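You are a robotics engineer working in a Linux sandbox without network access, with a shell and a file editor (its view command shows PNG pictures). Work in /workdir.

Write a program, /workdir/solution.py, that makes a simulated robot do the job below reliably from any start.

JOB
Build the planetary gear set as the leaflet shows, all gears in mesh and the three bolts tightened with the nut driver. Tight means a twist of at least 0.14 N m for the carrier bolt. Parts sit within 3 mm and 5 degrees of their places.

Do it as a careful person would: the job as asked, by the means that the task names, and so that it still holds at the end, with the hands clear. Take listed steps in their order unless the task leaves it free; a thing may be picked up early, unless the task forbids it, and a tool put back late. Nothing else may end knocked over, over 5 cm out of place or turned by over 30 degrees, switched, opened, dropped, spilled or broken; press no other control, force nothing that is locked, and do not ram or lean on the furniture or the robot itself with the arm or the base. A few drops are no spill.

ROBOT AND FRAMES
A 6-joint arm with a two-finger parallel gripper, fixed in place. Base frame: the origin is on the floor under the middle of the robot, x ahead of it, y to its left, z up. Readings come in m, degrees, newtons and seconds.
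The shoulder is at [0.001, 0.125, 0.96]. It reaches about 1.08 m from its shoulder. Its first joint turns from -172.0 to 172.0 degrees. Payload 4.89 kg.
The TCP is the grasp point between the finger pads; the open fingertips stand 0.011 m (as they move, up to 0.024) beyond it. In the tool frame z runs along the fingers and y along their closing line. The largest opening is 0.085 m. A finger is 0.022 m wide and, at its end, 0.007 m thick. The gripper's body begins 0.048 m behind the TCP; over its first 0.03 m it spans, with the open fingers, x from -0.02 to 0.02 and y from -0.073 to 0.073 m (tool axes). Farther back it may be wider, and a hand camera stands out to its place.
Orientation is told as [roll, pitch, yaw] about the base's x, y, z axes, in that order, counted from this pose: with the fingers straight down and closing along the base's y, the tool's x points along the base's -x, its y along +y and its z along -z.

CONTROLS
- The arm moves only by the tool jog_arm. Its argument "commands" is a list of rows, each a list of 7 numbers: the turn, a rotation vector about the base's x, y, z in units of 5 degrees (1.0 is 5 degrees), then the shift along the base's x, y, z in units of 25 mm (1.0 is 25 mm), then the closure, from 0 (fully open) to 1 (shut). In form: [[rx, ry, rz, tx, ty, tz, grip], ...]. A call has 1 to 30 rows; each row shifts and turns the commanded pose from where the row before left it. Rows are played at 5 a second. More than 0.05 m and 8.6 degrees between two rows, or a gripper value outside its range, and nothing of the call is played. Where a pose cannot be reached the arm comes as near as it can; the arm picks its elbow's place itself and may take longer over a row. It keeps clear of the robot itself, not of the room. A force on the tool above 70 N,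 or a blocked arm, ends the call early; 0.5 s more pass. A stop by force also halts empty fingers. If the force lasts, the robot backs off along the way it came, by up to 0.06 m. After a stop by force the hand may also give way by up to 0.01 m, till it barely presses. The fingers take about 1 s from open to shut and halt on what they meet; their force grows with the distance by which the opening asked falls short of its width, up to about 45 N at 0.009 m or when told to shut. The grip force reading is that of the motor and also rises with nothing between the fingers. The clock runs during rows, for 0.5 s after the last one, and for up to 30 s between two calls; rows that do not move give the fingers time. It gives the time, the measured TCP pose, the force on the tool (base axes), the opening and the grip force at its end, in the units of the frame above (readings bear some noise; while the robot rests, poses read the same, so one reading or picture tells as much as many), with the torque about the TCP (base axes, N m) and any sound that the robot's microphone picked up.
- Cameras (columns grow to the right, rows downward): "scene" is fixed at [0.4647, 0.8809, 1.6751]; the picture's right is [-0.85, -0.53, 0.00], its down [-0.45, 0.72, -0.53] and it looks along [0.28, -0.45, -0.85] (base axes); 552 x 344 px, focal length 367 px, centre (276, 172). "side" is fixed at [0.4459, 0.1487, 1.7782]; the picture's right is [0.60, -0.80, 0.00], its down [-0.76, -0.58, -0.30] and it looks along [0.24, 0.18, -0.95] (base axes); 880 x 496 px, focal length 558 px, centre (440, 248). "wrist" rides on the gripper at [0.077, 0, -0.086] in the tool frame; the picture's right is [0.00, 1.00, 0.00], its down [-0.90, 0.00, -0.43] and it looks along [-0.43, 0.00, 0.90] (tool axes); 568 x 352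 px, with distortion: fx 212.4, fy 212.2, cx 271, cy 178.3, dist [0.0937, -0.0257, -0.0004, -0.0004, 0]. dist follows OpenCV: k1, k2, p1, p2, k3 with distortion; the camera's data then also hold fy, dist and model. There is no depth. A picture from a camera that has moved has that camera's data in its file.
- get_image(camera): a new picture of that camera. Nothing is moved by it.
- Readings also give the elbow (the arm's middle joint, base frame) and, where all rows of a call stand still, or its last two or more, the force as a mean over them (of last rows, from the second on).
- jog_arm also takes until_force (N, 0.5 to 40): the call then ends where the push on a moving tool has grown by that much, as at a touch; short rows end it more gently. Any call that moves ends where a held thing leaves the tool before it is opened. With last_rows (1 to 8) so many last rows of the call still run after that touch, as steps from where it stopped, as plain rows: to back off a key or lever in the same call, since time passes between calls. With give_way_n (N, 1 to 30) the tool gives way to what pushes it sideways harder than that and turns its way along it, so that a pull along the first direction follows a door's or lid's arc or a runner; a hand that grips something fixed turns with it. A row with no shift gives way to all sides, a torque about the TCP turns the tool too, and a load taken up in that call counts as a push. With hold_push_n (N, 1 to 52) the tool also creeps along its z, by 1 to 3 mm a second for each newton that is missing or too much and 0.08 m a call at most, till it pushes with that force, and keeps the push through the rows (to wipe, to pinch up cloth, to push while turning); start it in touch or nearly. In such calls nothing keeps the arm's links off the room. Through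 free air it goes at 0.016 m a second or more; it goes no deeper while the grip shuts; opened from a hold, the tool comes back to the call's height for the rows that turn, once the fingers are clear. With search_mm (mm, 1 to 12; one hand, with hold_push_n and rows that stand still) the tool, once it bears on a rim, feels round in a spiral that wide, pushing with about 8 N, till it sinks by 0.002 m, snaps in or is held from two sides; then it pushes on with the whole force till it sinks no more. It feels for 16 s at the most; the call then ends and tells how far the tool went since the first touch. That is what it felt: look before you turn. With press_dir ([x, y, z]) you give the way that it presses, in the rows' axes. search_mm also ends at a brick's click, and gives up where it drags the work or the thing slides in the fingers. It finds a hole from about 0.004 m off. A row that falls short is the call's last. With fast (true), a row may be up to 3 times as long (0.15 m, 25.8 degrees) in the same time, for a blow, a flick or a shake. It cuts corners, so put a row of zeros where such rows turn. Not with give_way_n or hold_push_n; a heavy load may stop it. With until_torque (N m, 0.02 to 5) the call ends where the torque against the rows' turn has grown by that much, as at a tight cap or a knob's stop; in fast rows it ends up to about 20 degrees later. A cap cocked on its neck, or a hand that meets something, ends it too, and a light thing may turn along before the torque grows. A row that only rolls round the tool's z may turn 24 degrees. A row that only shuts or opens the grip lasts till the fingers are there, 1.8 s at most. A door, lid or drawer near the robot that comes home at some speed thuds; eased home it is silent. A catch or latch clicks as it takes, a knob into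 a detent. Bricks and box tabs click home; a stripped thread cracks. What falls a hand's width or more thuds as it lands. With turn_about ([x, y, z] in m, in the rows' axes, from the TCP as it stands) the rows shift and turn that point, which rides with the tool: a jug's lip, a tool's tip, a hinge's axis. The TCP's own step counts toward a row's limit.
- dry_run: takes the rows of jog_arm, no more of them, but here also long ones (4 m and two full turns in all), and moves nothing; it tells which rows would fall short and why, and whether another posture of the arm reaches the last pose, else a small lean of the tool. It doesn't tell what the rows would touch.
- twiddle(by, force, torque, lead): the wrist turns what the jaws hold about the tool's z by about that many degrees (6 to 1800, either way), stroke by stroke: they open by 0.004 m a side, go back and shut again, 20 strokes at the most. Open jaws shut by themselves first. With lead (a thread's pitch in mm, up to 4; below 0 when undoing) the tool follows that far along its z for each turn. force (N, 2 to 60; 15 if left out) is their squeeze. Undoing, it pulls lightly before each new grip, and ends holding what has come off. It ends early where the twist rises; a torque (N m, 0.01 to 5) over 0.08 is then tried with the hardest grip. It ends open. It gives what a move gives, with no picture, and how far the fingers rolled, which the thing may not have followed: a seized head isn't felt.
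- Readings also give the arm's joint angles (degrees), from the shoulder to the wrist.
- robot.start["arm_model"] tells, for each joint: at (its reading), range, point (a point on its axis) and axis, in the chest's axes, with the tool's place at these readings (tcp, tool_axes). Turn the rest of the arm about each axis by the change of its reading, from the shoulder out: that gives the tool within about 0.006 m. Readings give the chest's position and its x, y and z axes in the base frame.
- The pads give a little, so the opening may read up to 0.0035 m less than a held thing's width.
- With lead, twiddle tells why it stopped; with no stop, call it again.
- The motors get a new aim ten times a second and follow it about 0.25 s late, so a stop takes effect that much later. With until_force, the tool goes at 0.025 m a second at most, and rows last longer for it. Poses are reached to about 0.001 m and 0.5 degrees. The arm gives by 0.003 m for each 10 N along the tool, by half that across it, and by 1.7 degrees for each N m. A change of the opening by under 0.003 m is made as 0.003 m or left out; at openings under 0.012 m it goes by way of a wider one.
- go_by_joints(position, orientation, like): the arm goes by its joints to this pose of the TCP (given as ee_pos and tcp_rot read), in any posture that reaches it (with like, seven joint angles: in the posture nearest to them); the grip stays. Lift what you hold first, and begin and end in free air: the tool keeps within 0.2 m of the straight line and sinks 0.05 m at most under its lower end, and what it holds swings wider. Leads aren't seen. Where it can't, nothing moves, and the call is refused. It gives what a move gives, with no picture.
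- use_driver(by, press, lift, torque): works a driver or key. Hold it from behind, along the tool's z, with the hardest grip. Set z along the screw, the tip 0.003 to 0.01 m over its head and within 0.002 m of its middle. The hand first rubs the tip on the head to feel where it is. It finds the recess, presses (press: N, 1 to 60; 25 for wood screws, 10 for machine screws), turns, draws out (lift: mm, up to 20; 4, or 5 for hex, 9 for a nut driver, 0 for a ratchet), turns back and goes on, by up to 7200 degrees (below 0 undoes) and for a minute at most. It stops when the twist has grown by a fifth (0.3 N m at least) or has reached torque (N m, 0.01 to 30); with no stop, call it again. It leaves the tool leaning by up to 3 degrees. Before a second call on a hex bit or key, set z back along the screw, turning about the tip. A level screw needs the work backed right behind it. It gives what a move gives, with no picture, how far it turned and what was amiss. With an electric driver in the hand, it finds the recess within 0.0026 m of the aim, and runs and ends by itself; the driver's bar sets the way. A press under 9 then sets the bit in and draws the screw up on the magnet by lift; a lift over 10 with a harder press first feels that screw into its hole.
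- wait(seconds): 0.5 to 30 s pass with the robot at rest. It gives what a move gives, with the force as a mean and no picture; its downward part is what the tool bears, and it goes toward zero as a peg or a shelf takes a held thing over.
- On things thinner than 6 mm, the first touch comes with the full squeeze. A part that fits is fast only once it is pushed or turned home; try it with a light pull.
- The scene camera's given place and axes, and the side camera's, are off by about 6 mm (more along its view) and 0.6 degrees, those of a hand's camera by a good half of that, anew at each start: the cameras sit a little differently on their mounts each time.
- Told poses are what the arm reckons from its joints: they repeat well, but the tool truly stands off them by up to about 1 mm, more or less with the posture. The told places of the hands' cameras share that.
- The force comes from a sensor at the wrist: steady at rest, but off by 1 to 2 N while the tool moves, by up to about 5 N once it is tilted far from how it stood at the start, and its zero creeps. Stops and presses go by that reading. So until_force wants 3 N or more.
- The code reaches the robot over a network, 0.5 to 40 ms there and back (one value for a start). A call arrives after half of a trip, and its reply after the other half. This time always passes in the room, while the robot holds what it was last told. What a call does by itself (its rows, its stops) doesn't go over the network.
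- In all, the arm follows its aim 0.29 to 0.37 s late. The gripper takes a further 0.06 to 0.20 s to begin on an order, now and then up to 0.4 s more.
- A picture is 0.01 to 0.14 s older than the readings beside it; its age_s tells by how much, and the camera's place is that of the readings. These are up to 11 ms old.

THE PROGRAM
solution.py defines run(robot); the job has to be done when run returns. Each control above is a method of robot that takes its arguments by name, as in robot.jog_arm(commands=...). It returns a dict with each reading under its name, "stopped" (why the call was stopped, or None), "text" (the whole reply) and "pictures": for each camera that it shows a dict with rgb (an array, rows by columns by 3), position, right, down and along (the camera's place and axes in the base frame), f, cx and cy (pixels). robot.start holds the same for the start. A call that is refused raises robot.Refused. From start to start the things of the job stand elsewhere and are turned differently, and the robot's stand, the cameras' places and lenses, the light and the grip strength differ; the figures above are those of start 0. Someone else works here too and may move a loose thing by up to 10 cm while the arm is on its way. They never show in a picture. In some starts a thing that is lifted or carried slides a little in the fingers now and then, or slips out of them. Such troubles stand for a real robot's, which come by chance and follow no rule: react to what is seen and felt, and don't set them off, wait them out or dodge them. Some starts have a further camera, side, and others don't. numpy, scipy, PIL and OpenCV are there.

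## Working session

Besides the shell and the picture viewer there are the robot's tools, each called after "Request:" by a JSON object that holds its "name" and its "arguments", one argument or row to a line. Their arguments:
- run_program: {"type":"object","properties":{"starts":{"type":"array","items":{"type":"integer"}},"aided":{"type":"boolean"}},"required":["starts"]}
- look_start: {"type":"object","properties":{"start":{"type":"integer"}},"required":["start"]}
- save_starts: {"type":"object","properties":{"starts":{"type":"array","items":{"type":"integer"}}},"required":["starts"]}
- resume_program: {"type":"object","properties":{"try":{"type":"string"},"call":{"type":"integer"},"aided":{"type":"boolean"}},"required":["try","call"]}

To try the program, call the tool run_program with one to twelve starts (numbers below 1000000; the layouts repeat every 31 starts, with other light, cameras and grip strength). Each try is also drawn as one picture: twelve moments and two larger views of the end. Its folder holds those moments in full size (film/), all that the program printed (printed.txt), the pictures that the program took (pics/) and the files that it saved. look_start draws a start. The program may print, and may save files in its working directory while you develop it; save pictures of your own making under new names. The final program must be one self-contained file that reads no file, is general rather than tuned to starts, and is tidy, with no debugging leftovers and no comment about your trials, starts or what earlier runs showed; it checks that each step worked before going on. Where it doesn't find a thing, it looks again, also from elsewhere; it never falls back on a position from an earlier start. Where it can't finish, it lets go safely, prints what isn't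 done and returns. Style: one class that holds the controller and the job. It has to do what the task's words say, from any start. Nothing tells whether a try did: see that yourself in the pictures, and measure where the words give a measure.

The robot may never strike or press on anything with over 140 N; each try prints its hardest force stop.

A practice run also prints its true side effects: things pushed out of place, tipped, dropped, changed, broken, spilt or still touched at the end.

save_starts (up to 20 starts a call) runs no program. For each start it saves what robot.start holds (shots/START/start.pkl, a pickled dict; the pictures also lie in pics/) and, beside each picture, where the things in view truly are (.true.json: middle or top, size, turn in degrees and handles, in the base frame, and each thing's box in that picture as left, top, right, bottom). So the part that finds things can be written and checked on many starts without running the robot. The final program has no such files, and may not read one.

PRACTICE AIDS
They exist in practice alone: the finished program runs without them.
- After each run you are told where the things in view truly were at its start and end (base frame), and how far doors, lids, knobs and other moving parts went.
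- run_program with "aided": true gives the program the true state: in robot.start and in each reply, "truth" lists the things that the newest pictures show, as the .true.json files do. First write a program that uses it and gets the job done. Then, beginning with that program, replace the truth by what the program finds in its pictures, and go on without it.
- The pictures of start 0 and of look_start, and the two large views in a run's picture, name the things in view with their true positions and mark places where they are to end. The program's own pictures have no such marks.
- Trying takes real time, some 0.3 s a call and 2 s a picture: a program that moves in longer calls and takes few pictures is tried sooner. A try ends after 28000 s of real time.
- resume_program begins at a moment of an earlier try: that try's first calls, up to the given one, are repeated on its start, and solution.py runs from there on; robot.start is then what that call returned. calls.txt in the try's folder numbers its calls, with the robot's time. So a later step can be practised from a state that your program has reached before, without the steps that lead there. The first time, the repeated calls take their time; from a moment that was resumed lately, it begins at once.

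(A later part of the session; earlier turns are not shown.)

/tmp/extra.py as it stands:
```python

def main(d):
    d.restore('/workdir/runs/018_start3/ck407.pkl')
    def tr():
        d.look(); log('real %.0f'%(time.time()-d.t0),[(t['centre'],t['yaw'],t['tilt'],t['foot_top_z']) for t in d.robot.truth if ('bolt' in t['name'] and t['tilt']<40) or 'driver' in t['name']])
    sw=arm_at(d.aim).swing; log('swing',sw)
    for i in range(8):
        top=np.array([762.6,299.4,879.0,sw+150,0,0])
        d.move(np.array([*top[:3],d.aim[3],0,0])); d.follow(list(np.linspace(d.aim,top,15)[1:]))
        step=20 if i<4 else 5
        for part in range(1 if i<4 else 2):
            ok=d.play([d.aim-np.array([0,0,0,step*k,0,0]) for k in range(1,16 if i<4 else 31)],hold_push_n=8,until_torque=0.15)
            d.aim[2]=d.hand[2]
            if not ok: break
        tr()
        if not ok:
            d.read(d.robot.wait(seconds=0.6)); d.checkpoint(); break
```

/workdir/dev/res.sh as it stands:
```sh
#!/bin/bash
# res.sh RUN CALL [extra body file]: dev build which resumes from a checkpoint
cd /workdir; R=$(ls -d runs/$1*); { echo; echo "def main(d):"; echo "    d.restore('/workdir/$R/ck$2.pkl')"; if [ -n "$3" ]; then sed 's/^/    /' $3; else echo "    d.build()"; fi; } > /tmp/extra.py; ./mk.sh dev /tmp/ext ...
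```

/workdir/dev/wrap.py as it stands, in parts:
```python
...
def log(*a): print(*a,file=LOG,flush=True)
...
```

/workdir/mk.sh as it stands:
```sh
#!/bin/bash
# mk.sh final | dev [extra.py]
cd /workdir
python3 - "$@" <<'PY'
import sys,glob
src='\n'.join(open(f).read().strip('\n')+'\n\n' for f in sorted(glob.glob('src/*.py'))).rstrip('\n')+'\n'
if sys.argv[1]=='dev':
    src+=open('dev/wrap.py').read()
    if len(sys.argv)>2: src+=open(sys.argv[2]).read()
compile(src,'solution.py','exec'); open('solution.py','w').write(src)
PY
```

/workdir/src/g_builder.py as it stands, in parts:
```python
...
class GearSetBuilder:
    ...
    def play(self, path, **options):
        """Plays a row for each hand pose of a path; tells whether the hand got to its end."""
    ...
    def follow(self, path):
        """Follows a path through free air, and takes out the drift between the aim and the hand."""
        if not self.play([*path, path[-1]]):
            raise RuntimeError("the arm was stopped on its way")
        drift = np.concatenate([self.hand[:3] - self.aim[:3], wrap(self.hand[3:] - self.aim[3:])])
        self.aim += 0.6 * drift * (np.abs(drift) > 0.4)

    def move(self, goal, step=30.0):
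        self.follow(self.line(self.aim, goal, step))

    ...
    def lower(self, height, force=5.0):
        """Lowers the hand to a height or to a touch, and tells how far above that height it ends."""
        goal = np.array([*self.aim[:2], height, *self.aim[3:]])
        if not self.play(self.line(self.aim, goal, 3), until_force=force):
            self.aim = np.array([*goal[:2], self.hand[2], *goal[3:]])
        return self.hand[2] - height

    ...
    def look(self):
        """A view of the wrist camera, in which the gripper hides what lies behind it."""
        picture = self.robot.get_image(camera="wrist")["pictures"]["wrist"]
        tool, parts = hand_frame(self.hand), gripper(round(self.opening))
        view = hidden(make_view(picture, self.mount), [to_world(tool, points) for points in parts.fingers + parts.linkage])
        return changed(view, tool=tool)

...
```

```bash
cd /workdir && cut -c1-300 runs/018_start3/log.txt; echo; cut -c1-600 runs/019_start3/log.txt
```

```text
   #384 twi 0 {'by': 300, 'lead': 1.0} t=628 [763.  299.4 808.1] [-2.6  0.3  0.4] F [-0.2, 0.3, -0.6] M [-0.05, -0.04, -0.01] op 15.6 0.1    fingers rolled: 300.0 | strokes: 3
real 93.39613127708435
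   #385 jog 5  t=629 [762.5 299.5 853.1] [-2.6  0.3  0.4] F [-0.7, 0.6, -0.5] M [-0.06, -0.11, -0.03] op 15.6 0.1    
[{'name': 'carrier bolt', 'centre': [0.763, 0.3, 0.778], 'size': [0.013, 0.013, 0.025], 'yaw': 177.0, 'tilt': 0, 'foot_top_z': [0.765, 0.791]}]
   #387 jog 1  t=631 [762.5 299.5 853.1] [-2.6  0.3  0.4] F [-0.7, 0.5, -0.4] M [-0.06, -0.11, -0.03] op 49.7 0.0    
   #388 jog 19  t=636 [ 831.4 -116.2  885.8] [-12.2   0.2  -0.1] F [-0.5, 0.9, -0.8] M [-0.13, -0.07, 0.0] op 49.7 0.0    
   #390 jog 6  t=638 [ 773.4 -103.3  875.7] [-12.2   0.2  -0.1] F [-0.4, 0.0, -0.5] M [0.0, -0.06, -0.01] op 49.7 0.0    
MEASURE #391 nut driver 0.74 [ 772.13 -103.1   794.25] moved [-0.24  0.63  0.22] lean 0.0 spin 0.0 
PICK #391 nut driver fit cost 0.1 [ 772.13 -103.1   830.99  -12.      0.      0.  ] 42
   #392 jog 1  t=639 [ 773.4 -103.3  875.6] [-12.2   0.2  -0.1] F [-0.2, -0.1, -0.5] M [0.02, -0.05, -0.01] op 41.6 0.1    
   #393 jog 2  t=640 [ 772.  -103.   875.6] [-12.2   0.2  -0.1] F [-0.5, 0.4, -0.4] M [-0.06, -0.09, -0.01] op 41.6 0.0    
   #394 jog 15 {'until_force': 5.0} t=644 [ 772.4 -103.2  830.8] [-12.2   0.2  -0.1] F [-0.7, 0.3, -0.1] M [-0.03, -0.11, 0.0] op 41.6 0.0    
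   #395 jog 1  t=645 [ 772.4 -103.2  830.9] [-12.2   0.2  -0.1] F [-0.6, 0.3, 0.2] M [-0.04, -0.1, 0.0] op 29.6 36.5    
   #396 jog 3  t=646 [ 772.2 -103.2  845.9] [-12.2   0.2  -0.1] F [-0.6, -0.1, -1.2] M [0.03, -0.09, -0.04] op 29.6 37.1    
   #397 jog 3  t=648 [ 772.1 -103.2  865.9] [-12.2   0.2  -0.1] F [-0.8, 0.3, -1.8] M [-0.06, -0.11, -0.03] op 29.6 37.3    
   #399 jog 4  t=649 [ 772.3 -103.3  895.9] [-12.2   0.2  -0.1] F [-0.2, -0.1, -1.9] M [0.02, -0.03, -0.04] op 29.6 36.1    
   #401 jog 19  t=654 [815.4 328.9 916.5] [29.9 -0.1 -0.3] F [-0.5, -0.2, -1.2] M [0.04, -0.08, -0.02] op 29.6 36.7    
   #403 jog 6  t=656 [763.7 299.2 906.8] [29.9  0.4 -0.3] F [-0.2, 0.5, -1.1] M [-0.06, -0.04, 0.0] op 29.6 36.4    
GRIP #404 nut driver [ 0.28 -2.68 91.12] change [ 0.31 -2.83 -0.02] [ 1.33 -0.03 -0.  ] score 0.40 
MEASURE #404 carrier 0.71 [781.82 261.97 757.25] moved [-0.33  0.05  0.  ] lean 0.0 spin 58.2 TRUE d=[-0.18 -0.03  0.25] tilt 0 dyaw 1.2
   #405 jog 2  t=658 [762.2 299.8 881.7] [31.1  0.3  0.8] F [-0.5, 0.8, -1.1] M [-0.13, -0.09, -0.01] op 29.6 37.1    
   #406 jog 2  t=658 [762.3 299.7 881.5] [31.1  0.3  1.3] F [-0.5, 0.4, -0.8] M [-0.05, -0.09, -0.01] op 29.6 37.2    
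CK 407
real 120.2124400138855
   #408 use 0 {'by': 2400, 'press': 10, 'lift': 9, 'torque': 0.2} t=723 [763.  289.7 877.5] [-128.8    0.5    3.9] F [-0.2, 0.2, -1.3] M [-0.03, -0.05, -0.04] op 29.6 36.1    turned: 31.0
time: 723.4
ee_pos: [0.763, 0.2897, 0.8775]
tcp_rot: [3.9, 0.5, -128.8]
contact_force: [-0.2, 0.2, -1.3]
moment: [-0.03, -0.05, -0.04]
opening: 0.0296
grasp_force: 36.1
joint angles: [13.2, 41.7, 0.0, 73.0, 117.4, 92.8, 141.9]
elbow: [0.3339, 0.071, 1.2771]
chest position: [0.0001, -0.0, 0.9599]
chest axes: [[1.0, 0.0, 0.0], [0.0, 1.0, 0.0], [0.0, 0.0, 1.0]]
turned: 31.0
real 376.9902172088623
[{'name': 'carrier bolt', 'centre': [0.763, 0.3, 0.778], 'size': [0.013, 0.013, 0.025], 'yaw': 148.0, 'tilt': 0, 'foot_top_z': [0.765, 0.79]}, {'name': 'blue nut driver', 'centre': [0.764, 0.288, 0.845], 'size': [0.03, 0.03, 0.106], 'yaw': 165.0, 'tilt': 4, 'foot_top_z': [0.79, 0.899]}]
   #410 use 0 {'by': 2400, 'press': 10, 'lift': 9, 'torque': 0.2} t=739 [747.  297.7 861.6] [-96.    1.6   3.6] F [0.1, -0.2, -0.6] M [-0.03, -0.12, -0.02] op 29.6 37.2 the bit has left its recess   turned: 210.0 | stopped: the bit has left its recess
time: 738.7
ee_pos: [0.747, 0.2977, 0.8616]
tcp_rot: [3.6, 1.6, -96.0]
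contact_force: [0.1, -0.2, -0.6]
moment: [-0.03, -0.12, -0.02]
opening: 0.0296
grasp_force: 37.2
joint angles: [13.0, 40.4, 0.0, 78.2, 122.5, 89.6, 109.0]
elbow: [0.3269, 0.0691, 1.2839]
chest position: [0.0001, -0.0, 0.9599]
chest axes: [[1.0, 0.0, 0.0], [0.0, 1.0, 0.0], [0.0, 0.0, 1.0]]
turned: 210.0
stopped: the bit has left its recess
real 445.75842905044556
[{'name': 'carrier bolt', 'centre': [0.763, 0.3, 0.778], 'size': [0.013, 0.013, 0.025], 'yaw': 121.0, 'tilt': 0, 'foot_top_z': [0.765, 0.79]}, {'name': 'blue nut driver', 'centre': [0.749, 0.3, 0.829], 'size': [0.03, 0.03, 0.106], 'yaw': -165.0, 'tilt': 13, 'foot_top_z': [0.773, 0.886]}]
END real 446s cpu 2s

   #408 jog 2  t=660 [762.7 299.6 881.7] [31.  0.  0.] F [-0.7, -0.1, -1.1] M [0.02, -0.12, -0.02] op 29.6 37.0    
   #409 jog 2  t=661 [762.7 299.4 881.8] [31.1  0.   0. ] F [-0.3, 0.3, -1.4] M [-0.03, -0.07, -0.02] op 29.6 37.0    
real 3 [([0.763, 0.3, 0.778], 177.0, 0, [0.765, 0.791]), ([0.763, 0.3, 0.849], -35.0, 0, [0.796, 0.902])]
   #411 use 0 {'by': 2400, 'press': 10, 'lift': 9, 'torque': 0.2} t=720 [765.3 302.  877.8] [-128.4   -2.4   -0.3] F [-0.6, 0.5, -0.9] M [-0.06, -0.08, -0.02] op 29.6 36.6    turned: 61.0
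real 302 [([0.763, 0.299, 0.777], -132.0, 0, [0.764, 0.79]), ([0.764, 0.301, 0.845], 165.0, 2, [0.791, 0.899])]
END real 302s cpu 1s
```

```bash
cd /workdir && cat > /tmp/body.py <<'EOF'
def tr():
    d.look(); log('real %.0f'%(time.time()-d.t0),[(t['centre'],t['yaw'],t['tilt'],t['foot_top_z']) for t in d.robot.truth if ('bolt' in t['name'] and t['tilt']<40) or 'driver' in t['name']])
d.aim=d.hand.copy(); d.aim[4:]=0
def steps(n,lim,st):
    for i in range(n):
        g=d.aim-np.array([0,0,0,st,0,0]); d.play([g,g,g])
        if abs(d.reply['moment'][2]+0.02)>lim or d.reply.get('sound'): break
steps(25,0.2,2)
tr()
y0=d.aim[3]
d.move(d.aim+np.array([0,0,0,3,0,0]))
for dx,dy,da in [(0,0,3),(0,0,9),(0,0,15),(0,0,-3),(1,0,3),(2,0,3),(-1,0,3),(-2,0,3),(0,1,3),(0,2,3),(0,-1,3),(0,-2,3),(0,0,3)]:
    d.move(np.array([*d.aim[:2],875,*d.aim[3:]]))
    d.move(np.array([762.8+dx,299.6+dy,873,y0+da,0,0]))
    left=d.lower(863,6); log('TAP',dx,dy,da,'left %.1f'%left)
tr()
steps(40,1.5,4)
tr()
EOF
dev/res.sh 020 439 /tmp/body.py
```

```text
runs/020_start3
```

Request:
{"name": "resume_program", "arguments": {
  "try": "020_start3",
  "call": 439,
  "aided": true
}}

```text
start 3: the program ran to its end; ended at 835 s after 84 calls; force stops 0; side effects: gs driver is still touched; picture: runs/021_start3/film.png
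truly, at the start (base frame, m): planet carrier middle [0.783, 0.262, 0.757], turned 178.0 degrees; bronze thrust washer middle [0.618, 0.552, 0.759], turned -90.0 degrees; bronze thrust washer middle [0.618, 0.504, 0.759], turned -90.0 degrees; bronze thrust washer middle [0.618, 0.456, 0.759], turned -90.0 degrees; bronze thrust washer middle [0.618, 0.408, 0.759], turned -90.0 degrees; needle bearing middle [0.558, 0.329, 0.749], turned -16.0 degrees; planet gear middle [0.593, -0.068, 0.749], turned 86.0 degrees; needle bearing middle [0.511, 0.498, 0.749], turned 105.0 degrees; planet gear middle [0.496, 0.294, 0.749], turned -22.0 degrees; needle bearing middle [0.469, 0.443, 0.749], turned 78.0 degrees; planet gear middle [0.517, -0.142, 0.749], turned 116.0 degrees; sun gear middle [0.484, 0.573, 0.768], turned 33.0 degrees; ring gear middle [0.716, 0.068, 0.756], turned -39.0 degrees; carrier plate middle [0.744, 0.467, 0.75], turned 18.0 degrees; thrust bearing middle [0.5, 0.187, 0.745], turned -69.0 degrees; carrier bolt middle [0.777, 0.621, 0.747], turned 134.0 degrees
truly, at the end (base frame, m): planet carrier middle [0.782, 0.262, 0.757], turned 177.0 degrees; planet gear middle [0.801, 0.225, 0.761], turned 32.0 degrees; planet gear middle [0.741, 0.264, 0.761], turned -63.0 degrees; planet gear middle [0.804, 0.297, 0.761], turned 128.0 degrees; sun gear middle [0.782, 0.262, 0.78], turned -1.0 degrees; ring gear middle [0.782, 0.261, 0.766], turned -63.0 degrees; carrier plate middle [0.782, 0.262, 0.781], turned 58.0 degrees; thrust bearing middle [0.5, 0.187, 0.745], turned -69.0 degrees; carrier bolt middle [0.777, 0.621, 0.747], turned 134.0 degrees; carrier bolt middle [0.763, 0.299, 0.773], turned 103.0 degrees; carrier bolt middle [0.699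, 0.654, 0.747], turned -28.0 degrees; blue nut driver middle [0.766, 0.278, 0.837], turned 128.0 degrees; leaflet middle [1.016, 0.33, 0.873], turned -90.0 degrees; parts board middle [0.59, 0.48, 0.754], turned -90.0 degrees; tool block middle [0.773, -0.104, 0.753], turned -78.0 degrees
```

```bash
cd /workdir; cut -c1-230 runs/021_start3/log.txt
```

```text
   #440 jog 3  t=750 [763.3 300.4 863.1] [-137.4   -0.4    0.1] F [0.9, 0.8, -0.1] M [-0.06, -0.03, 0.24] op 29.6 37.0    
real 9 [([0.763, 0.3, 0.83], 156.0, 0, [0.777, 0.883])]
   #442 jog 2  t=751 [763.  300.2 863.1] [-134.8    0.     0.2] F [-0.8, 0.2, -0.5] M [-0.02, -0.11, -0.02] op 29.6 36.5    
   #443 jog 2  t=752 [762.8 300.  875.1] [-134.8   -0.1    0.2] F [-0.2, 0.0, -1.5] M [0.0, -0.05, -0.03] op 29.6 36.8    
   #444 jog 2  t=753 [763.3 299.4 872.7] [-134.8    0.     0.2] F [-0.4, 0.6, -1.0] M [-0.08, -0.08, -0.01] op 29.6 36.5    
   #445 jog 4 {'until_force': 6} t=755 [763.2 299.8 863.7] [-134.8    0.     0.1] F [-0.7, 0.3, -0.7] M [0.01, -0.07, 0.0] op 29.6 35.9    
TAP 0 0 3 left 0.7
   #446 jog 2  t=756 [762.9 299.6 875. ] [-134.8   -0.1    0.2] F [0.0, 0.3, -1.2] M [-0.04, -0.02, -0.03] op 29.6 36.5    
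   #447 jog 2  t=757 [763.1 299.9 873.5] [-128.7   -0.1    0.2] F [-0.2, 0.1, -1.0] M [-0.01, -0.04, -0.02] op 29.6 37.0    
   #448 jog 4 {'until_force': 6} t=758 [762.9 299.7 863.1] [-128.8    0.     0.2] F [-0.2, 0.4, -0.3] M [-0.03, -0.06, 0.0] op 29.6 36.8    
TAP 0 0 9 left 0.1
   #449 jog 2  t=759 [761.9 299.3 874.9] [-128.8   -0.1    0.2] F [0.1, 0.3, -1.4] M [-0.04, -0.01, -0.02] op 29.6 36.8    
   #450 jog 2  t=760 [762.7 299.8 872.5] [-122.9   -0.1    0.1] F [-0.8, 0.6, -1.0] M [-0.09, -0.14, -0.01] op 29.6 36.8    
   #451 jog 4 {'until_force': 6} t=762 [763.  299.8 869.7] [-122.9    0.     0.1] F [-0.5, 0.5, -0.5] M [-0.01, -0.11, -0.02] op 29.6 36.7 stopped in row 4: FORCE   
TAP 0 0 15 left 6.7
   #452 jog 2  t=763 [763.4 299.1 874.5] [-122.9   -0.1    0.1] F [-0.6, 0.5, -1.5] M [-0.06, -0.08, -0.02] op 29.6 36.6    
   #453 jog 4  t=764 [762.9 299.9 872.9] [-140.8   -0.1    0.1] F [-0.8, 0.3, -1.4] M [-0.02, -0.15, 0.0] op 29.6 37.1    
   #454 jog 4 {'until_force': 6} t=766 [763.  300.1 869.7] [-140.8   -0.1    0.1] F [0.3, 0.3, 0.2] M [-0.05, 0.01, 0.0] op 29.6 36.7 stopped in row 4: FORCE   
TAP 0 0 -3 left 6.7
   #455 jog 2  t=767 [762.7 299.9 874.7] [-140.8   -0.1    0.1] F [-0.3, 0.3, -1.8] M [-0.04, -0.05, -0.02] op 29.6 36.8    
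   #456 jog 2  t=768 [763.9 299.6 872.4] [-135.    -0.1    0.1] F [-0.4, 0.1, -1.2] M [-0.01, -0.07, 0.0] op 29.6 37.4    
   #457 jog 4 {'until_force': 6} t=769 [763.6 300.  869.6] [-135.    -0.1    0.1] F [-0.4, 0.6, -0.3] M [-0.07, -0.04, 0.0] op 29.6 36.9 stopped in row 4: FORCE   
TAP 1 0 3 left 6.6
   #458 jog 2  t=770 [763.5 299.7 874.9] [-135.    -0.1    0.1] F [-0.6, 0.3, -1.7] M [-0.05, -0.1, -0.01] op 29.6 36.2    
   #459 jog 2  t=771 [764.6 299.7 873.1] [-135.    -0.1    0.1] F [-0.2, 0.0, -1.3] M [0.01, -0.04, -0.01] op 29.6 36.5    
   #460 jog 4 {'until_force': 6} t=773 [764.3 299.7 870.4] [-135.    -0.1    0.1] F [-0.4, 0.3, -0.8] M [-0.04, 0.04, -0.01] op 29.6 36.9 stopped in row 4: FORCE   
TAP 2 0 3 left 7.4
   #461 jog 2  t=774 [764.4 299.8 875.1] [-135.    -0.1    0.1] F [-0.2, 0.3, -1.1] M [-0.05, -0.05, -0.03] op 29.6 36.1    
   #462 jog 2  t=775 [762.1 299.8 873. ] [-135.    -0.1    0.1] F [-0.5, 0.3, -1.1] M [-0.05, -0.08, -0.02] op 29.6 36.5    
   #463 jog 4 {'until_force': 6} t=776 [762.7 299.7 869. ] [-135.     0.2    0.3] F [-0.3, 0.4, -1.0] M [-0.07, -0.06, -0.02] op 29.6 37.3 stopped in row 4: FORCE   
TAP -1 0 3 left 6.0
   #464 jog 2  t=777 [761.5 299.1 874.8] [-135.    -0.2    0.2] F [-0.3, 0.5, -1.6] M [-0.06, -0.06, -0.02] op 29.6 37.3    
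   #465 jog 2  t=778 [761.2 300.4 873.7] [-135.    -0.2    0.2] F [-0.3, 0.5, -1.2] M [-0.05, -0.07, -0.02] op 29.6 36.9    
   #466 jog 4 {'until_force': 6} t=780 [761.2 300.4 871.2] [-135.    -0.2    0.2] F [-0.2, 0.5, -0.1] M [-0.04, -0.11, -0.01] op 29.6 37.3 stopped in row 4: FORCE   
TAP -2 0 3 left 8.2
   #467 jog 2  t=781 [761.1 300.2 874.7] [-135.    -0.2    0.2] F [-0.5, 0.6, -1.6] M [-0.09, -0.09, -0.03] op 29.6 37.1    
   #468 jog 2  t=782 [762.9 300.6 872.5] [-135.    -0.2    0.2] F [-1.0, 0.0, -1.4] M [0.02, -0.16, -0.01] op 29.6 36.7    
   #469 jog 4 {'until_force': 6} t=784 [763.3 300.4 863. ] [-135.    -0.3    0.2] F [-0.4, 0.1, 0.0] M [-0.1, -0.07, -0.01] op 29.6 37.7    
TAP 0 1 3 left 0.0
   #470 jog 2  t=784 [763.3 300.2 875.3] [-135.    -0.2    0.1] F [-0.8, 0.5, -1.0] M [-0.05, -0.13, -0.02] op 29.6 36.7    
   #471 jog 2  t=786 [762.7 301.2 873. ] [-135.    -0.2    0.2] F [-0.2, 0.3, -1.1] M [-0.02, -0.04, -0.02] op 29.6 37.1    
   #472 jog 4 {'until_force': 6} t=787 [762.9 300.6 869.7] [-135.    -0.2    0.3] F [0.0, 0.0, 0.3] M [-0.11, -0.13, -0.01] op 29.6 36.9 stopped in row 4: FORCE   
TAP 0 2 3 left 6.7
   #473 jog 2  t=788 [762.6 301.7 875.1] [-135.    -0.2    0.1] F [-0.4, 0.9, -1.3] M [-0.12, -0.07, -0.03] op 29.6 36.9    
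   #474 jog 2  t=789 [763.  298.6 872.6] [-135.    -0.2    0.2] F [-0.8, 0.8, -0.9] M [-0.11, -0.14, -0.01] op 29.6 36.1    
   #475 jog 4 {'until_force': 6} t=790 [763.  298.6 871.1] [-135.    -0.2    0.2] F [-0.1, 0.3, 0.2] M [-0.04, -0.07, -0.01] op 29.6 36.8 stopped in row 4: FORCE   
TAP 0 -1 3 left 8.1
   #476 jog 2  t=792 [763.2 298.6 874.9] [-135.    -0.2    0.2] F [-0.3, 0.9, -1.2] M [-0.14, -0.05, -0.02] op 29.6 37.1    
   #477 jog 2  t=793 [762.4 297.6 872.8] [-135.    -0.2    0.2] F [-0.4, 0.3, -1.2] M [-0.05, -0.06, -0.01] op 29.6 36.9    
   #478 jog 4 {'until_force': 6} t=794 [762.3 297.7 871. ] [-135.    -0.2    0.2] F [-0.6, 0.5, -0.4] M [-0.05, -0.08, -0.02] op 29.6 36.9 stopped in row 4: FORCE   
TAP 0 -2 3 left 8.0
   #479 jog 2  t=795 [762.2 297.5 874.9] [-135.    -0.2    0.2] F [-0.6, 0.6, -1.0] M [-0.07, -0.1, -0.02] op 29.6 37.0    
   #480 jog 2  t=796 [762.8 299.2 872.4] [-135.    -0.2    0.2] F [-0.6, 0.4, -1.0] M [-0.07, -0.1, -0.01] op 29.6 36.5    
   #481 jog 4 {'until_force': 6} t=797 [762.9 299.6 868.9] [-134.9    0.     0.1] F [-0.3, 0.7, -1.7] M [0.01, -0.16, -0.01] op 29.6 36.4 stopped in row 4: FORCE   
TAP 0 0 3 left 5.9
real 139 [([0.763, 0.3, 0.773], 103.0, 0, [0.76, 0.785]), ([0.762, 0.299, 0.836], 159.0, 0, [0.783, 0.889])]
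   #483 jog 3  t=799 [763.2 299.7 869.6] [-138.6    0.     0.1] F [-0.2, 0.7, -1.1] M [-0.09, -0.04, -0.02] op 29.6 37.1    
   #484 jog 3  t=800 [763.2 299.8 869.7] [-142.5    0.     0.1] F [-0.2, 0.3, -0.4] M [-0.04, -0.04, -0.01] op 29.6 36.6    
   #485 jog 3  t=801 [763.1 299.8 869.8] [-146.5    0.     0.1] F [-0.5, 0.3, 0.0] M [-0.04, -0.09, -0.02] op 29.6 37.0    
   #486 jog 3  t=803 [763.1 299.8 869.9] [-150.8    0.1    0.1] F [-0.4, 0.6, -0.2] M [-0.1, -0.08, -0.02] op 29.6 37.0    
   #487 jog 3  t=804 [763.1 299.8 869.9] [-154.6    0.1    0.1] F [-0.2, 0.3, -0.1] M [-0.05, -0.05, -0.02] op 29.6 36.6    
   #488 jog 3  t=805 [763.1 299.8 870. ] [-158.8    0.1    0.1] F [-0.3, 0.6, -0.8] M [-0.11, -0.08, -0.02] op 29.6 37.0    
   #489 jog 3  t=806 [763.  299.3 870.1] [-162.4    0.2   -0.1] F [-0.5, 1.4, -0.1] M [0.08, -0.14, -0.02] op 29.6 37.0    
   #490 jog 3  t=807 [763.  299.4 870.1] [-162.4    0.1    0. ] F [-0.4, 1.5, -0.3] M [0.01, -0.12, -0.02] op 29.6 36.6   REACH 
   #491 jog 3  t=808 [763.2 299.2 870.2] [-162.4    0.1   -0.2] F [-1.2, 2.6, -0.5] M [0.11, -0.06, -0.02] op 29.6 36.9   REACH 
   #492 jog 3  t=809 [763.1 298.3 870.1] [-162.4    0.2   -0.7] F [-0.6, 3.4, -0.3] M [0.2, -0.12, -0.02] op 29.6 36.8   REACH 
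   #493 jog 3  t=810 [763.2 297.7 870.4] [-162.4    0.2   -1. ] F [-1.1, 5.4, -0.3] M [0.37, -0.01, -0.02] op 29.6 37.1   REACH 
   #494 jog 3  t=811 [763.4 296.8 870.3] [-162.9    0.1   -1.4] F [-0.9, 6.3, 1.4] M [0.43, 0.0, -0.03] op 29.6 37.0   REACH 
   #495 jog 3  t=812 [763.5 296.6 870.4] [-162.9    0.1   -1.5] F [-1.2, 6.9, 1.5] M [0.45, 0.0, -0.02] op 29.6 37.2   REACH 
   #496 jog 3  t=812 [763.5 296.4 870.5] [-162.9    0.1   -1.5] F [-1.3, 6.8, 1.7] M [0.51, 0.02, -0.03] op 29.6 36.8   REACH 
   #497 jog 3  t=813 [763.6 295.3 870.6] [-162.9    0.2   -2.2] F [-2.3, 7.3, 1.4] M [0.45, 0.14, -0.01] op 29.6 36.6   REACH 
   #498 jog 3  t=814 [763.9 294.8 870.7] [-163.4    0.1   -2.4] F [-2.6, 8.7, 1.4] M [0.56, -0.02, -0.02] op 29.6 36.7   REACH 
   #499 jog 3  t=815 [764.8 291.7 871. ] [-163.4    0.    -1.3] F [-0.3, 2.3, 2.9] M [0.07, -0.01, -0.03] op 29.6 37.0   REACH 
   #500 jog 3  t=816 [764.8 290.6 870.8] [-163.4    0.    -1.4] F [-1.0, 1.8, 2.2] M [-0.04, -0.08, -0.01] op 29.6 36.9   REACH 
   #501 jog 3  t=817 [764.8 290.6 870.8] [-163.4    0.1   -1.4] F [-1.2, 1.7, 2.2] M [0.0, -0.08, -0.02] op 29.6 36.5   REACH 
   #502 jog 3  t=818 [765.  290.1 870.8] [-163.4    0.    -1.6] F [-1.4, 3.0, 2.3] M [0.03, -0.01, -0.01] op 29.6 36.8   REACH 
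   #503 jog 3  t=819 [765.1 289.2 870.7] [-163.9    0.    -1.9] F [-0.9, 2.5, 1.9] M [0.06, 0.03, -0.01] op 29.6 37.3   REACH 
   #504 jog 3  t=819 [764.9 288.5 870.8] [-163.9    0.    -1.9] F [-1.1, 2.5, 2.3] M [0.12, 0.0, 0.0] op 29.6 36.9   REACH 
   #505 jog 3  t=820 [765.6 287.2 870.8] [-163.9    0.    -2.3] F [-1.4, 2.6, 1.7] M [0.12, 0.01, 0.01] op 29.6 36.4   REACH 
   #506 jog 3  t=821 [765.4 286.8 870.7] [-163.9    0.1   -2.3] F [-1.3, 2.4, 2.6] M [0.12, -0.07, -0.02] op 29.6 36.6   REACH 
   #507 jog 3  t=822 [765.6 286.7 870.7] [-163.9    0.    -2.4] F [-1.1, 2.7, 2.1] M [0.15, 0.03, -0.01] op 29.6 36.7   REACH 
   #508 jog 3  t=823 [765.9 285.  870.8] [-164.3    0.    -2.7] F [-0.6, 3.0, 2.0] M [0.07, 0.01, 0.0] op 29.6 37.2   REACH 
   #509 jog 3  t=824 [766.  284.8 870.8] [-164.3    0.    -2.7] F [-1.5, 3.2, 2.2] M [0.1, -0.05, -0.01] op 29.6 37.1   REACH 
   #510 jog 3  t=825 [766.7 282.8 869. ] [-164.4    0.    -2.3] F [-0.5, 0.7, -1.1] M [-0.09, -0.08, -0.02] op 29.6 37.0   REACH 
   #511 jog 3  t=826 [766.6 282.7 869.4] [-164.4    0.    -2.4] F [-0.4, 0.8, -1.2] M [-0.12, -0.07, -0.02] op 29.6 37.1   REACH 
   #512 jog 3  t=826 [766.5 280.9 869.8] [-164.8    0.3   -2.8] F [-0.9, 0.7, -1.3] M [-0.09, -0.15, -0.02] op 29.6 37.2   REACH 
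   #513 jog 3  t=827 [766.8 280.1 869.5] [-164.7    0.2   -2.7] F [-0.3, 0.2, -1.3] M [-0.02, -0.06, -0.01] op 29.6 36.3   REACH 
   #514 jog 3  t=828 [766.8 280.2 869.6] [-164.7    0.2   -2.7] F [-0.5, 0.3, -1.2] M [-0.03, -0.09, -0.01] op 29.6 36.6   REACH 
   #515 jog 3  t=829 [767.5 279.1 869.1] [-164.8    0.1   -3.2] F [-0.5, 1.0, -1.2] M [-0.13, -0.08, -0.02] op 29.6 36.7   REACH 
   #516 jog 3  t=830 [767.2 277.9 869. ] [-165.3    0.1   -3.2] F [-0.8, 0.5, -1.2] M [-0.06, -0.12, -0.01] op 29.6 37.2   REACH 
   #517 jog 3  t=831 [767.4 277.4 869.4] [-165.2    0.    -3.4] F [-1.8, 2.0, -1.7] M [-0.01, -0.04, -0.01] op 29.6 37.4   REACH 
   #518 jog 3  t=832 [767.2 276.9 869.6] [-165.2    0.    -3.6] F [-2.3, 2.9, -0.6] M [0.06, 0.02, -0.01] op 29.6 36.7   REACH 
   #519 jog 3  t=832 [767.4 276.2 869.5] [-165.2    0.2   -4.2] F [-3.5, 2.8, -1.2] M [0.07, 0.0, -0.03] op 29.6 36.5   REACH 
   #520 jog 3  t=833 [767.5 275.9 869.5] [-165.6    0.2   -4.3] F [-3.2, 4.6, -1.1] M [0.17, 0.09, -0.02] op 29.6 36.9   REACH 
   #521 jog 3  t=834 [767.3 275.7 869.5] [-165.5    0.3   -4.6] F [-2.1, 5.2, -1.4] M [0.28, 0.02, -0.01] op 29.6 36.9   REACH 
   #522 jog 3  t=835 [767.3 275.3 869.5] [-165.4    0.3   -4.8] F [-2.8, 6.7, -2.0] M [0.41, -0.01, 0.0] op 29.6 36.7   REACH 
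real 330 [([0.763, 0.299, 0.773], 103.0, 0, [0.76, 0.785]), ([0.766, 0.278, 0.837], 128.0, 5, [0.782, 0.892])]
END real 330s cpu 1s
```

```bash
cd /workdir
cat > /tmp/body.py <<'EOF'
def tr():
    d.look(); log('real %.0f'%(time.time()-d.t0),[(t['name'][-6:],t['centre'],t['yaw'],t['tilt']) for t in d.robot.truth if ('bolt' in t['name'] and t['tilt']<40) or 'driver' in t['name'] or t['name']=='planet carrier'])
d.aim=d.hand.copy(); d.aim[4:]=0
Y=np.array([0,0,0,1.,0,0])
def steps(n,lim,st):
    peak=0
    for i in range(n):
        g=d.aim-st*Y; ok=d.play([g,g,g]); m=abs(d.reply['moment'][2]+0.02); peak=max(peak,m)
        if m>lim or d.reply.get('sound') or not ok or (peak>0.1 and m<0.3*peak and st<0): break
def stroke(step,start,n):
    d.aim[:2]=763.1,299.9; d.aim[4:]=0
    d.move(np.array([763.1,299.9,875,d.aim[3],0,0])); d.follow(list(np.linspace(d.aim,np.array([763.1,299.9,874,start,0,0]),10)[1:]))
    ok=d.play([d.aim-step*k*Y for k in range(1,n+1)],hold_push_n=12,until_torque=0.12); d.aim[2]=d.hand[2]
    log('STROKE',step,ok); tr()
stroke(5,80,30)
steps(14,1.5,-1)
d.move(d.aim+40*Y); tr()
ok=d.play([d.aim-5*k*Y for k in range(1,20)],hold_push_n=8,until_torque=0.12); d.aim[2]=d.hand[2]; tr()
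steps(14,1.5,-1)
d.move(d.aim+60*Y); tr()
ok=d.play([d.aim-10*k*Y for k in range(1,12)],hold_push_n=8,until_torque=0.12); d.aim[2]=d.hand[2]; tr()
steps(14,1.5,-1)
d.move(d.aim+90*Y); tr()
ok=d.play([d.aim-20*k*Y for k in range(1,8)],hold_push_n=8,until_torque=0.12); d.aim[2]=d.hand[2]; tr()
steps(16,2.5,2)
tr()
EOF
dev/res.sh 020 439 /tmp/body.py
```

```text
runs/020_start3
```

Request:
{"name": "resume_program", "arguments": {
  "try": "020_start3",
  "call": 439,
  "aided": true
}}

```text
start 3: the program ran to its end; ended at 840 s after 72 calls; force stops 0; side effects: gs driver is still touched; picture: runs/022_start3/film.png
truly, at the start (base frame, m): planet carrier middle [0.783, 0.262, 0.757], turned 178.0 degrees; bronze thrust washer middle [0.618, 0.552, 0.759], turned -90.0 degrees; bronze thrust washer middle [0.618, 0.504, 0.759], turned -90.0 degrees; bronze thrust washer middle [0.618, 0.456, 0.759], turned -90.0 degrees; bronze thrust washer middle [0.618, 0.408, 0.759], turned -90.0 degrees; needle bearing middle [0.558, 0.329, 0.749], turned -16.0 degrees; planet gear middle [0.593, -0.068, 0.749], turned 86.0 degrees; needle bearing middle [0.511, 0.498, 0.749], turned 105.0 degrees; planet gear middle [0.496, 0.294, 0.749], turned -22.0 degrees; needle bearing middle [0.469, 0.443, 0.749], turned 78.0 degrees; planet gear middle [0.517, -0.142, 0.749], turned 116.0 degrees; sun gear middle [0.484, 0.573, 0.768], turned 33.0 degrees; ring gear middle [0.716, 0.068, 0.756], turned -39.0 degrees; carrier plate middle [0.744, 0.467, 0.75], turned 18.0 degrees; thrust bearing middle [0.5, 0.187, 0.745], turned -69.0 degrees; carrier bolt middle [0.777, 0.621, 0.747], turned 134.0 degrees
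truly, at the end (base frame, m): planet carrier middle [0.782, 0.262, 0.757], turned 177.0 degrees; planet gear middle [0.801, 0.225, 0.761], turned 32.0 degrees; planet gear middle [0.741, 0.264, 0.761], turned -63.0 degrees; planet gear middle [0.804, 0.297, 0.761], turned 128.0 degrees; sun gear middle [0.782, 0.263, 0.78], turned -1.0 degrees; ring gear middle [0.782, 0.262, 0.766], turned -63.0 degrees; carrier plate middle [0.782, 0.262, 0.781], turned 58.0 degrees; thrust bearing middle [0.5, 0.187, 0.745], turned -69.0 degrees; carrier bolt middle [0.777, 0.621, 0.747], turned 134.0 degrees; carrier bolt middle [0.699, 0.654, 0.747], turned -28.0 degrees; blue nut driver middle [0.763, 0.3, 0.83], turned -40.0 degrees; leaflet middle [1.016, 0.33, 0.873], turned -90.0 degrees; parts board middle [0.59, 0.48, 0.754], turned -90.0 degrees; tool block middle [0.773, -0.104, 0.753], turned -78.0 degrees
```

```bash
cd /workdir; cut -c1-250 runs/022_start3/log.txt
```

```text
   #440 jog 2  t=750 [763.1 300.1 874.8] [-135.8   -0.1    0.1] F [-0.4, 0.5, -1.4] M [-0.06, -0.09, -0.02] op 29.6 36.6    
   #441 jog 10  t=752 [763.  300.4 874.1] [79.9 -0.2  0.2] F [0.0, 0.2, -1.2] M [-0.03, -0.03, -0.02] op 29.6 37.3    
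   #442 jog 30 {'hold_push_n': 12, 'until_torque': 0.12} t=755 [763.  299.9 863.2] [41.3  0.1  0.1] F [-0.2, 0.3, -1.3] M [-0.04, -0.04, 0.0] op 29.6 37.0 stopped in row 10: the torque grew by the amount asked   
STROKE 5 False
real 24 [('arrier', [0.782, 0.262, 0.757], 177.0, 0), ('driver', [0.763, 0.3, 0.831], -25.0, 1)]
   #444 jog 3  t=756 [763.1 300.  863.4] [43.1  0.1  0.1] F [-0.1, 0.1, -1.2] M [-0.01, -0.04, 0.0] op 29.6 36.4    
   #445 jog 3  t=758 [763.4 299.9 864.1] [44.2  0.1  0.1] F [-0.7, 0.4, -1.1] M [-0.06, -0.12, -0.01] op 29.6 37.0    
   #446 jog 3  t=759 [763.3 299.9 863.7] [45.1  0.1  0.1] F [0.1, 0.4, -1.2] M [-0.07, 0.02, -0.02] op 29.6 36.4    
   #447 jog 3  t=760 [763.1 299.9 863.6] [46.1  0.1  0.1] F [-0.3, 0.3, -0.8] M [-0.09, -0.05, -0.03] op 29.6 36.9    
   #448 jog 3  t=762 [763.1 299.9 864.1] [47.1  0.1  0.1] F [-0.4, 0.3, -1.1] M [-0.08, -0.08, -0.02] op 29.6 36.9    
   #449 jog 3  t=763 [763.2 299.9 863.9] [48.1  0.1  0.1] F [-0.6, 0.1, -1.4] M [-0.05, -0.11, -0.02] op 29.6 37.0    
   #450 jog 3  t=764 [763.1 299.8 863.9] [48.9  0.   0.1] F [-1.3, -0.3, -0.5] M [-0.03, -0.11, -0.13] op 29.6 37.2    
   #451 jog 3  t=765 [763.  299.6 863.9] [49.9 -0.1  0.1] F [-1.7, -0.2, -0.8] M [-0.05, -0.17, -0.14] op 29.6 37.4    
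   #452 jog 3  t=767 [762.9 299.5 863.9] [50.8 -0.2  0.1] F [-1.3, -0.1, -0.3] M [-0.07, -0.1, -0.11] op 29.6 37.0    
   #453 jog 3  t=768 [763.  299.4 863.8] [51.8 -0.1  0.2] F [-0.4, 0.4, -0.6] M [-0.02, -0.21, -0.15] op 29.6 36.7    
   #454 jog 3  t=769 [763.1 299.5 863.8] [53.3  0.2  0.3] F [-0.1, 0.3, -0.3] M [-0.05, -0.11, -0.03] op 29.6 36.6    
   #455 jog 7  t=771 [763.1 299.4 863.9] [92.9  0.   0.2] F [0.2, 0.4, -0.9] M [-0.04, -0.01, -0.02] op 29.6 36.5    
real 119 [('arrier', [0.782, 0.262, 0.757], 177.0, 0), ('driver', [0.763, 0.3, 0.831], 27.0, 0)]
   #457 jog 19 {'hold_push_n': 8, 'until_torque': 0.12} t=774 [763.2 299.5 863.1] [59.8 -0.1  0.2] F [-0.4, 0.3, 0.3] M [-0.02, -0.08, -0.02] op 29.6 36.3 stopped in row 9: the torque grew by the amount asked   
real 134 [('arrier', [0.782, 0.262, 0.757], 177.0, 0), ('driver', [0.763, 0.3, 0.83], -6.0, 0)]
   #459 jog 3  t=775 [763.1 299.5 863.1] [61.  -0.1  0.2] F [-0.3, 0.6, -0.3] M [-0.08, -0.03, 0.0] op 29.6 36.6    
   #460 jog 3  t=776 [763.1 299.5 863.1] [62.   0.   0.2] F [-0.5, 0.7, -0.4] M [-0.13, -0.06, 0.01] op 29.6 37.0    
   #461 jog 3  t=778 [763.1 299.5 863.1] [63.   0.   0.2] F [-0.5, 0.4, -0.4] M [-0.1, -0.08, 0.0] op 29.6 37.0    
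   #462 jog 3  t=779 [763.1 299.5 863.1] [64.   0.   0.2] F [-0.4, 0.7, -0.2] M [-0.13, -0.05, -0.02] op 29.6 36.8    
   #463 jog 3  t=780 [763.  299.4 863.2] [65.   0.   0.2] F [-0.8, 0.3, -0.5] M [-0.08, -0.09, -0.03] op 29.6 37.0    
   #464 jog 3  t=781 [763.  299.4 863.2] [66.1  0.   0.2] F [-0.9, 0.3, -0.2] M [-0.08, -0.11, -0.01] op 29.6 36.9    
   #465 jog 3  t=783 [762.9 299.1 863.1] [66.8  0.   0.2] F [-1.3, -0.4, -0.8] M [0.0, -0.13, -0.08] op 29.6 36.7    
   #466 jog 3  t=784 [762.8 299.1 863. ] [67.7 -0.1  0.2] F [-0.9, -0.3, -0.5] M [-0.03, -0.09, -0.1] op 29.6 36.5    
   #467 jog 3  t=785 [762.8 299.  863. ] [69.1 -0.2  0.1] F [-0.8, -0.2, -0.8] M [-0.03, -0.07, -0.09] op 29.6 37.1    
   #468 jog 3  t=786 [762.7 298.9 863. ] [70.  -0.2  0.1] F [-0.9, 0.1, -0.4] M [-0.06, -0.11, -0.07] op 29.6 36.2    
   #469 jog 3  t=788 [763.2 299.1 863.1] [70.9  0.1  0.4] F [-0.6, 0.6, -0.3] M [-0.03, -0.2, -0.07] op 29.6 37.0    
   #470 jog 3  t=789 [763.1 299.1 863.1] [71.9  0.   0.3] F [-1.4, 0.0, 0.1] M [-0.03, -0.17, -0.07] op 29.6 36.6    
   #471 jog 3  t=790 [763.1 299.  863.1] [72.9  0.   0.3] F [-1.2, -0.1, 0.1] M [-0.03, -0.15, -0.03] op 29.6 36.4    
   #472 jog 3  t=792 [763.  299.  863.1] [73.8  0.   0.3] F [-1.0, 0.3, -0.5] M [-0.09, -0.12, -0.05] op 29.6 36.9    
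   #473 jog 10  t=794 [763.3 299.2 863.2] [133.8  -0.1   0.1] F [-0.8, 0.4, -0.2] M [-0.04, -0.16, 0.0] op 29.6 36.6    
real 288 [('arrier', [0.782, 0.262, 0.757], 177.0, 0), ('driver', [0.763, 0.3, 0.83], 67.0, 0)]
   #475 jog 11 {'hold_push_n': 8, 'until_torque': 0.12} t=797 [762.8 299.  863. ] [56.5 -0.1  0.2] F [-0.6, 0.7, 0.8] M [-0.13, -0.06, -0.01] op 29.6 37.2 stopped in row 10: the torque grew by the amount asked   
real 308 [('arrier', [0.782, 0.262, 0.757], 177.0, 0), ('driver', [0.763, 0.3, 0.83], -10.0, 0)]
   #477 jog 3  t=798 [762.8 299.  863. ] [57.8 -0.2  0.2] F [-1.0, 0.2, -0.5] M [-0.03, -0.15, -0.02] op 29.6 37.2    
   #478 jog 3  t=799 [762.8 299.  863. ] [58.9 -0.2  0.2] F [-0.8, 0.7, -0.4] M [-0.12, -0.11, -0.02] op 29.6 36.9    
   #479 jog 3  t=800 [762.8 299.  863. ] [59.7 -0.1  0.2] F [-0.4, 0.4, -0.3] M [-0.08, -0.05, -0.01] op 29.6 36.5    
   #480 jog 3  t=802 [762.7 299.  863. ] [60.6 -0.1  0.2] F [-1.4, 0.3, -0.6] M [-0.07, -0.18, -0.04] op 29.6 36.6    
   #481 jog 3  t=803 [762.6 298.9 863. ] [61.4 -0.2  0.1] F [-1.6, 0.0, -0.7] M [-0.03, -0.16, -0.14] op 29.6 36.2    
   #482 jog 3  t=804 [762.5 298.8 863. ] [62.5 -0.3  0. ] F [-1.2, 0.0, -0.4] M [-0.03, -0.17, -0.13] op 29.6 36.8    
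   #483 jog 3  t=806 [762.5 298.9 863. ] [63.9 -0.2  0.1] F [-0.8, 0.0, -1.0] M [-0.02, -0.1, -0.1] op 29.6 37.2    
   #484 jog 3  t=807 [762.5 298.8 863. ] [64.7 -0.3  0. ] F [-0.5, 0.0, -1.0] M [0.0, -0.08, -0.11] op 29.6 37.2    
   #485 jog 3  t=808 [762.6 298.9 863. ] [65.7 -0.2  0.1] F [-1.0, 0.0, -1.1] M [-0.05, -0.12, -0.09] op 29.6 36.6    
   #486 jog 3  t=809 [762.6 298.8 863. ] [66.6 -0.2  0.1] F [-1.1, 0.3, -0.5] M [-0.06, -0.14, -0.09] op 29.6 36.6    
   #487 jog 3  t=811 [762.5 298.8 863. ] [67.8 -0.2  0. ] F [-0.6, 0.4, -0.1] M [-0.08, -0.09, -0.09] op 29.6 37.0    
   #488 jog 3  t=812 [762.5 298.8 863. ] [68.7 -0.3  0. ] F [-0.6, 0.3, -0.1] M [-0.06, -0.1, -0.09] op 29.6 36.8    
   #489 jog 3  t=813 [762.6 298.8 863. ] [69.6 -0.3  0. ] F [-1.2, 0.4, -0.3] M [-0.08, -0.18, -0.07] op 29.6 37.1    
   #490 jog 3  t=814 [762.6 298.8 863. ] [70.8 -0.3  0. ] F [-0.4, 0.4, -0.3] M [-0.08, -0.08, -0.07] op 29.6 36.6    
   #491 jog 14  t=818 [763.7 299.4 863.4] [160.4  -0.2   0. ] F [-0.6, 0.6, 0.0] M [-0.06, -0.15, -0.01] op 29.6 37.1    
real 460 [('arrier', [0.782, 0.262, 0.757], 177.0, 0), ('driver', [0.763, 0.3, 0.831], 94.0, 0)]
   #493 jog 7 {'hold_push_n': 8, 'until_torque': 0.12} t=820 [762.5 299.  863. ] [56.8 -0.2  0.1] F [-1.0, 0.7, 0.3] M [-0.05, -0.11, -0.24] op 29.6 37.1 stopped in row 7: the torque grew by the amount asked   
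real 477 [('arrier', [0.782, 0.262, 0.757], 177.0, 0), ('driver', [0.763, 0.3, 0.83], -10.0, 0)]
   #495 jog 3  t=821 [762.4 299.  863. ] [55.9 -0.3  0.1] F [-0.5, 0.4, -0.7] M [-0.03, -0.07, -0.01] op 29.6 36.9    
   #496 jog 3  t=822 [762.5 299.  863. ] [53.8 -0.3  0. ] F [-0.4, 0.5, -1.0] M [-0.07, -0.13, 0.0] op 29.6 37.0    
   #497 jog 3  t=824 [762.5 299.  863. ] [51.7 -0.3  0. ] F [-0.5, 0.2, -0.7] M [-0.04, -0.13, -0.02] op 29.6 37.2    
   #498 jog 3  t=825 [762.5 299.  863. ] [50.  -0.3  0. ] F [-0.8, 0.1, 0.3] M [-0.04, -0.08, -0.02] op 29.6 36.8    
   #499 jog 3  t=826 [762.4 299.  863. ] [47.9 -0.2  0. ] F [-1.2, 0.2, -0.2] M [-0.05, -0.14, -0.02] op 29.6 36.8    
   #500 jog 3  t=828 [762.4 299.1 863. ] [45.8 -0.2  0.1] F [-0.5, 0.4, -0.1] M [-0.04, -0.04, -0.02] op 29.6 37.1    
   #501 jog 3  t=829 [762.3 299.1 863. ] [44.  -0.3  0. ] F [-1.1, 0.4, -0.5] M [-0.04, -0.12, 0.11] op 29.6 37.2    
   #502 jog 3  t=830 [762.2 299.1 863. ] [41.9 -0.3  0. ] F [-0.9, -0.1, -0.7] M [0.0, -0.12, 0.21] op 29.6 36.6    
   #503 jog 3  t=831 [762.4 299.2 863. ] [39.7 -0.2  0. ] F [-3.8, -1.4, 0.3] M [-0.02, -0.08, 0.27] op 29.6 36.9    
   #504 jog 3  t=833 [762.3 299.2 863. ] [38.2 -0.3  0. ] F [-1.5, 0.1, -0.9] M [-0.06, -0.16, 0.28] op 29.6 36.4    
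   #505 jog 3  t=834 [762.3 299.1 863. ] [36.1 -0.3  0.1] F [-2.5, 1.9, -0.6] M [0.05, -0.12, 0.3] op 29.6 36.7    
   #506 jog 3  t=835 [762.3 299.3 863. ] [34.  -0.2  0.1] F [-4.4, -1.0, -0.3] M [-0.02, -0.13, 0.35] op 29.6 37.0    
   #507 jog 3  t=836 [762.3 299.2 863. ] [32.1 -0.3  0.1] F [-2.6, 2.1, -0.4] M [0.03, -0.13, 0.35] op 29.6 36.7    
   #508 jog 3  t=838 [762.3 299.2 863. ] [30.  -0.3  0.1] F [-2.0, 2.1, -0.3] M [0.03, -0.11, 0.42] op 29.6 36.6    
   #509 jog 3  t=839 [762.3 299.2 863. ] [28.  -0.3  0.1] F [-1.8, 3.0, -0.3] M [-0.04, -0.06, 0.42] op 29.6 36.9    
   #510 jog 3  t=840 [762.3 299.2 863. ] [26.1 -0.3  0.1] F [-2.2, 2.6, -0.7] M [0.0, -0.1, 0.42] op 29.6 37.1    
real 625 [('arrier', [0.782, 0.262, 0.757], 177.0, 0), ('driver', [0.763, 0.3, 0.83], -40.0, 0)]
END real 625s cpu 1s
```

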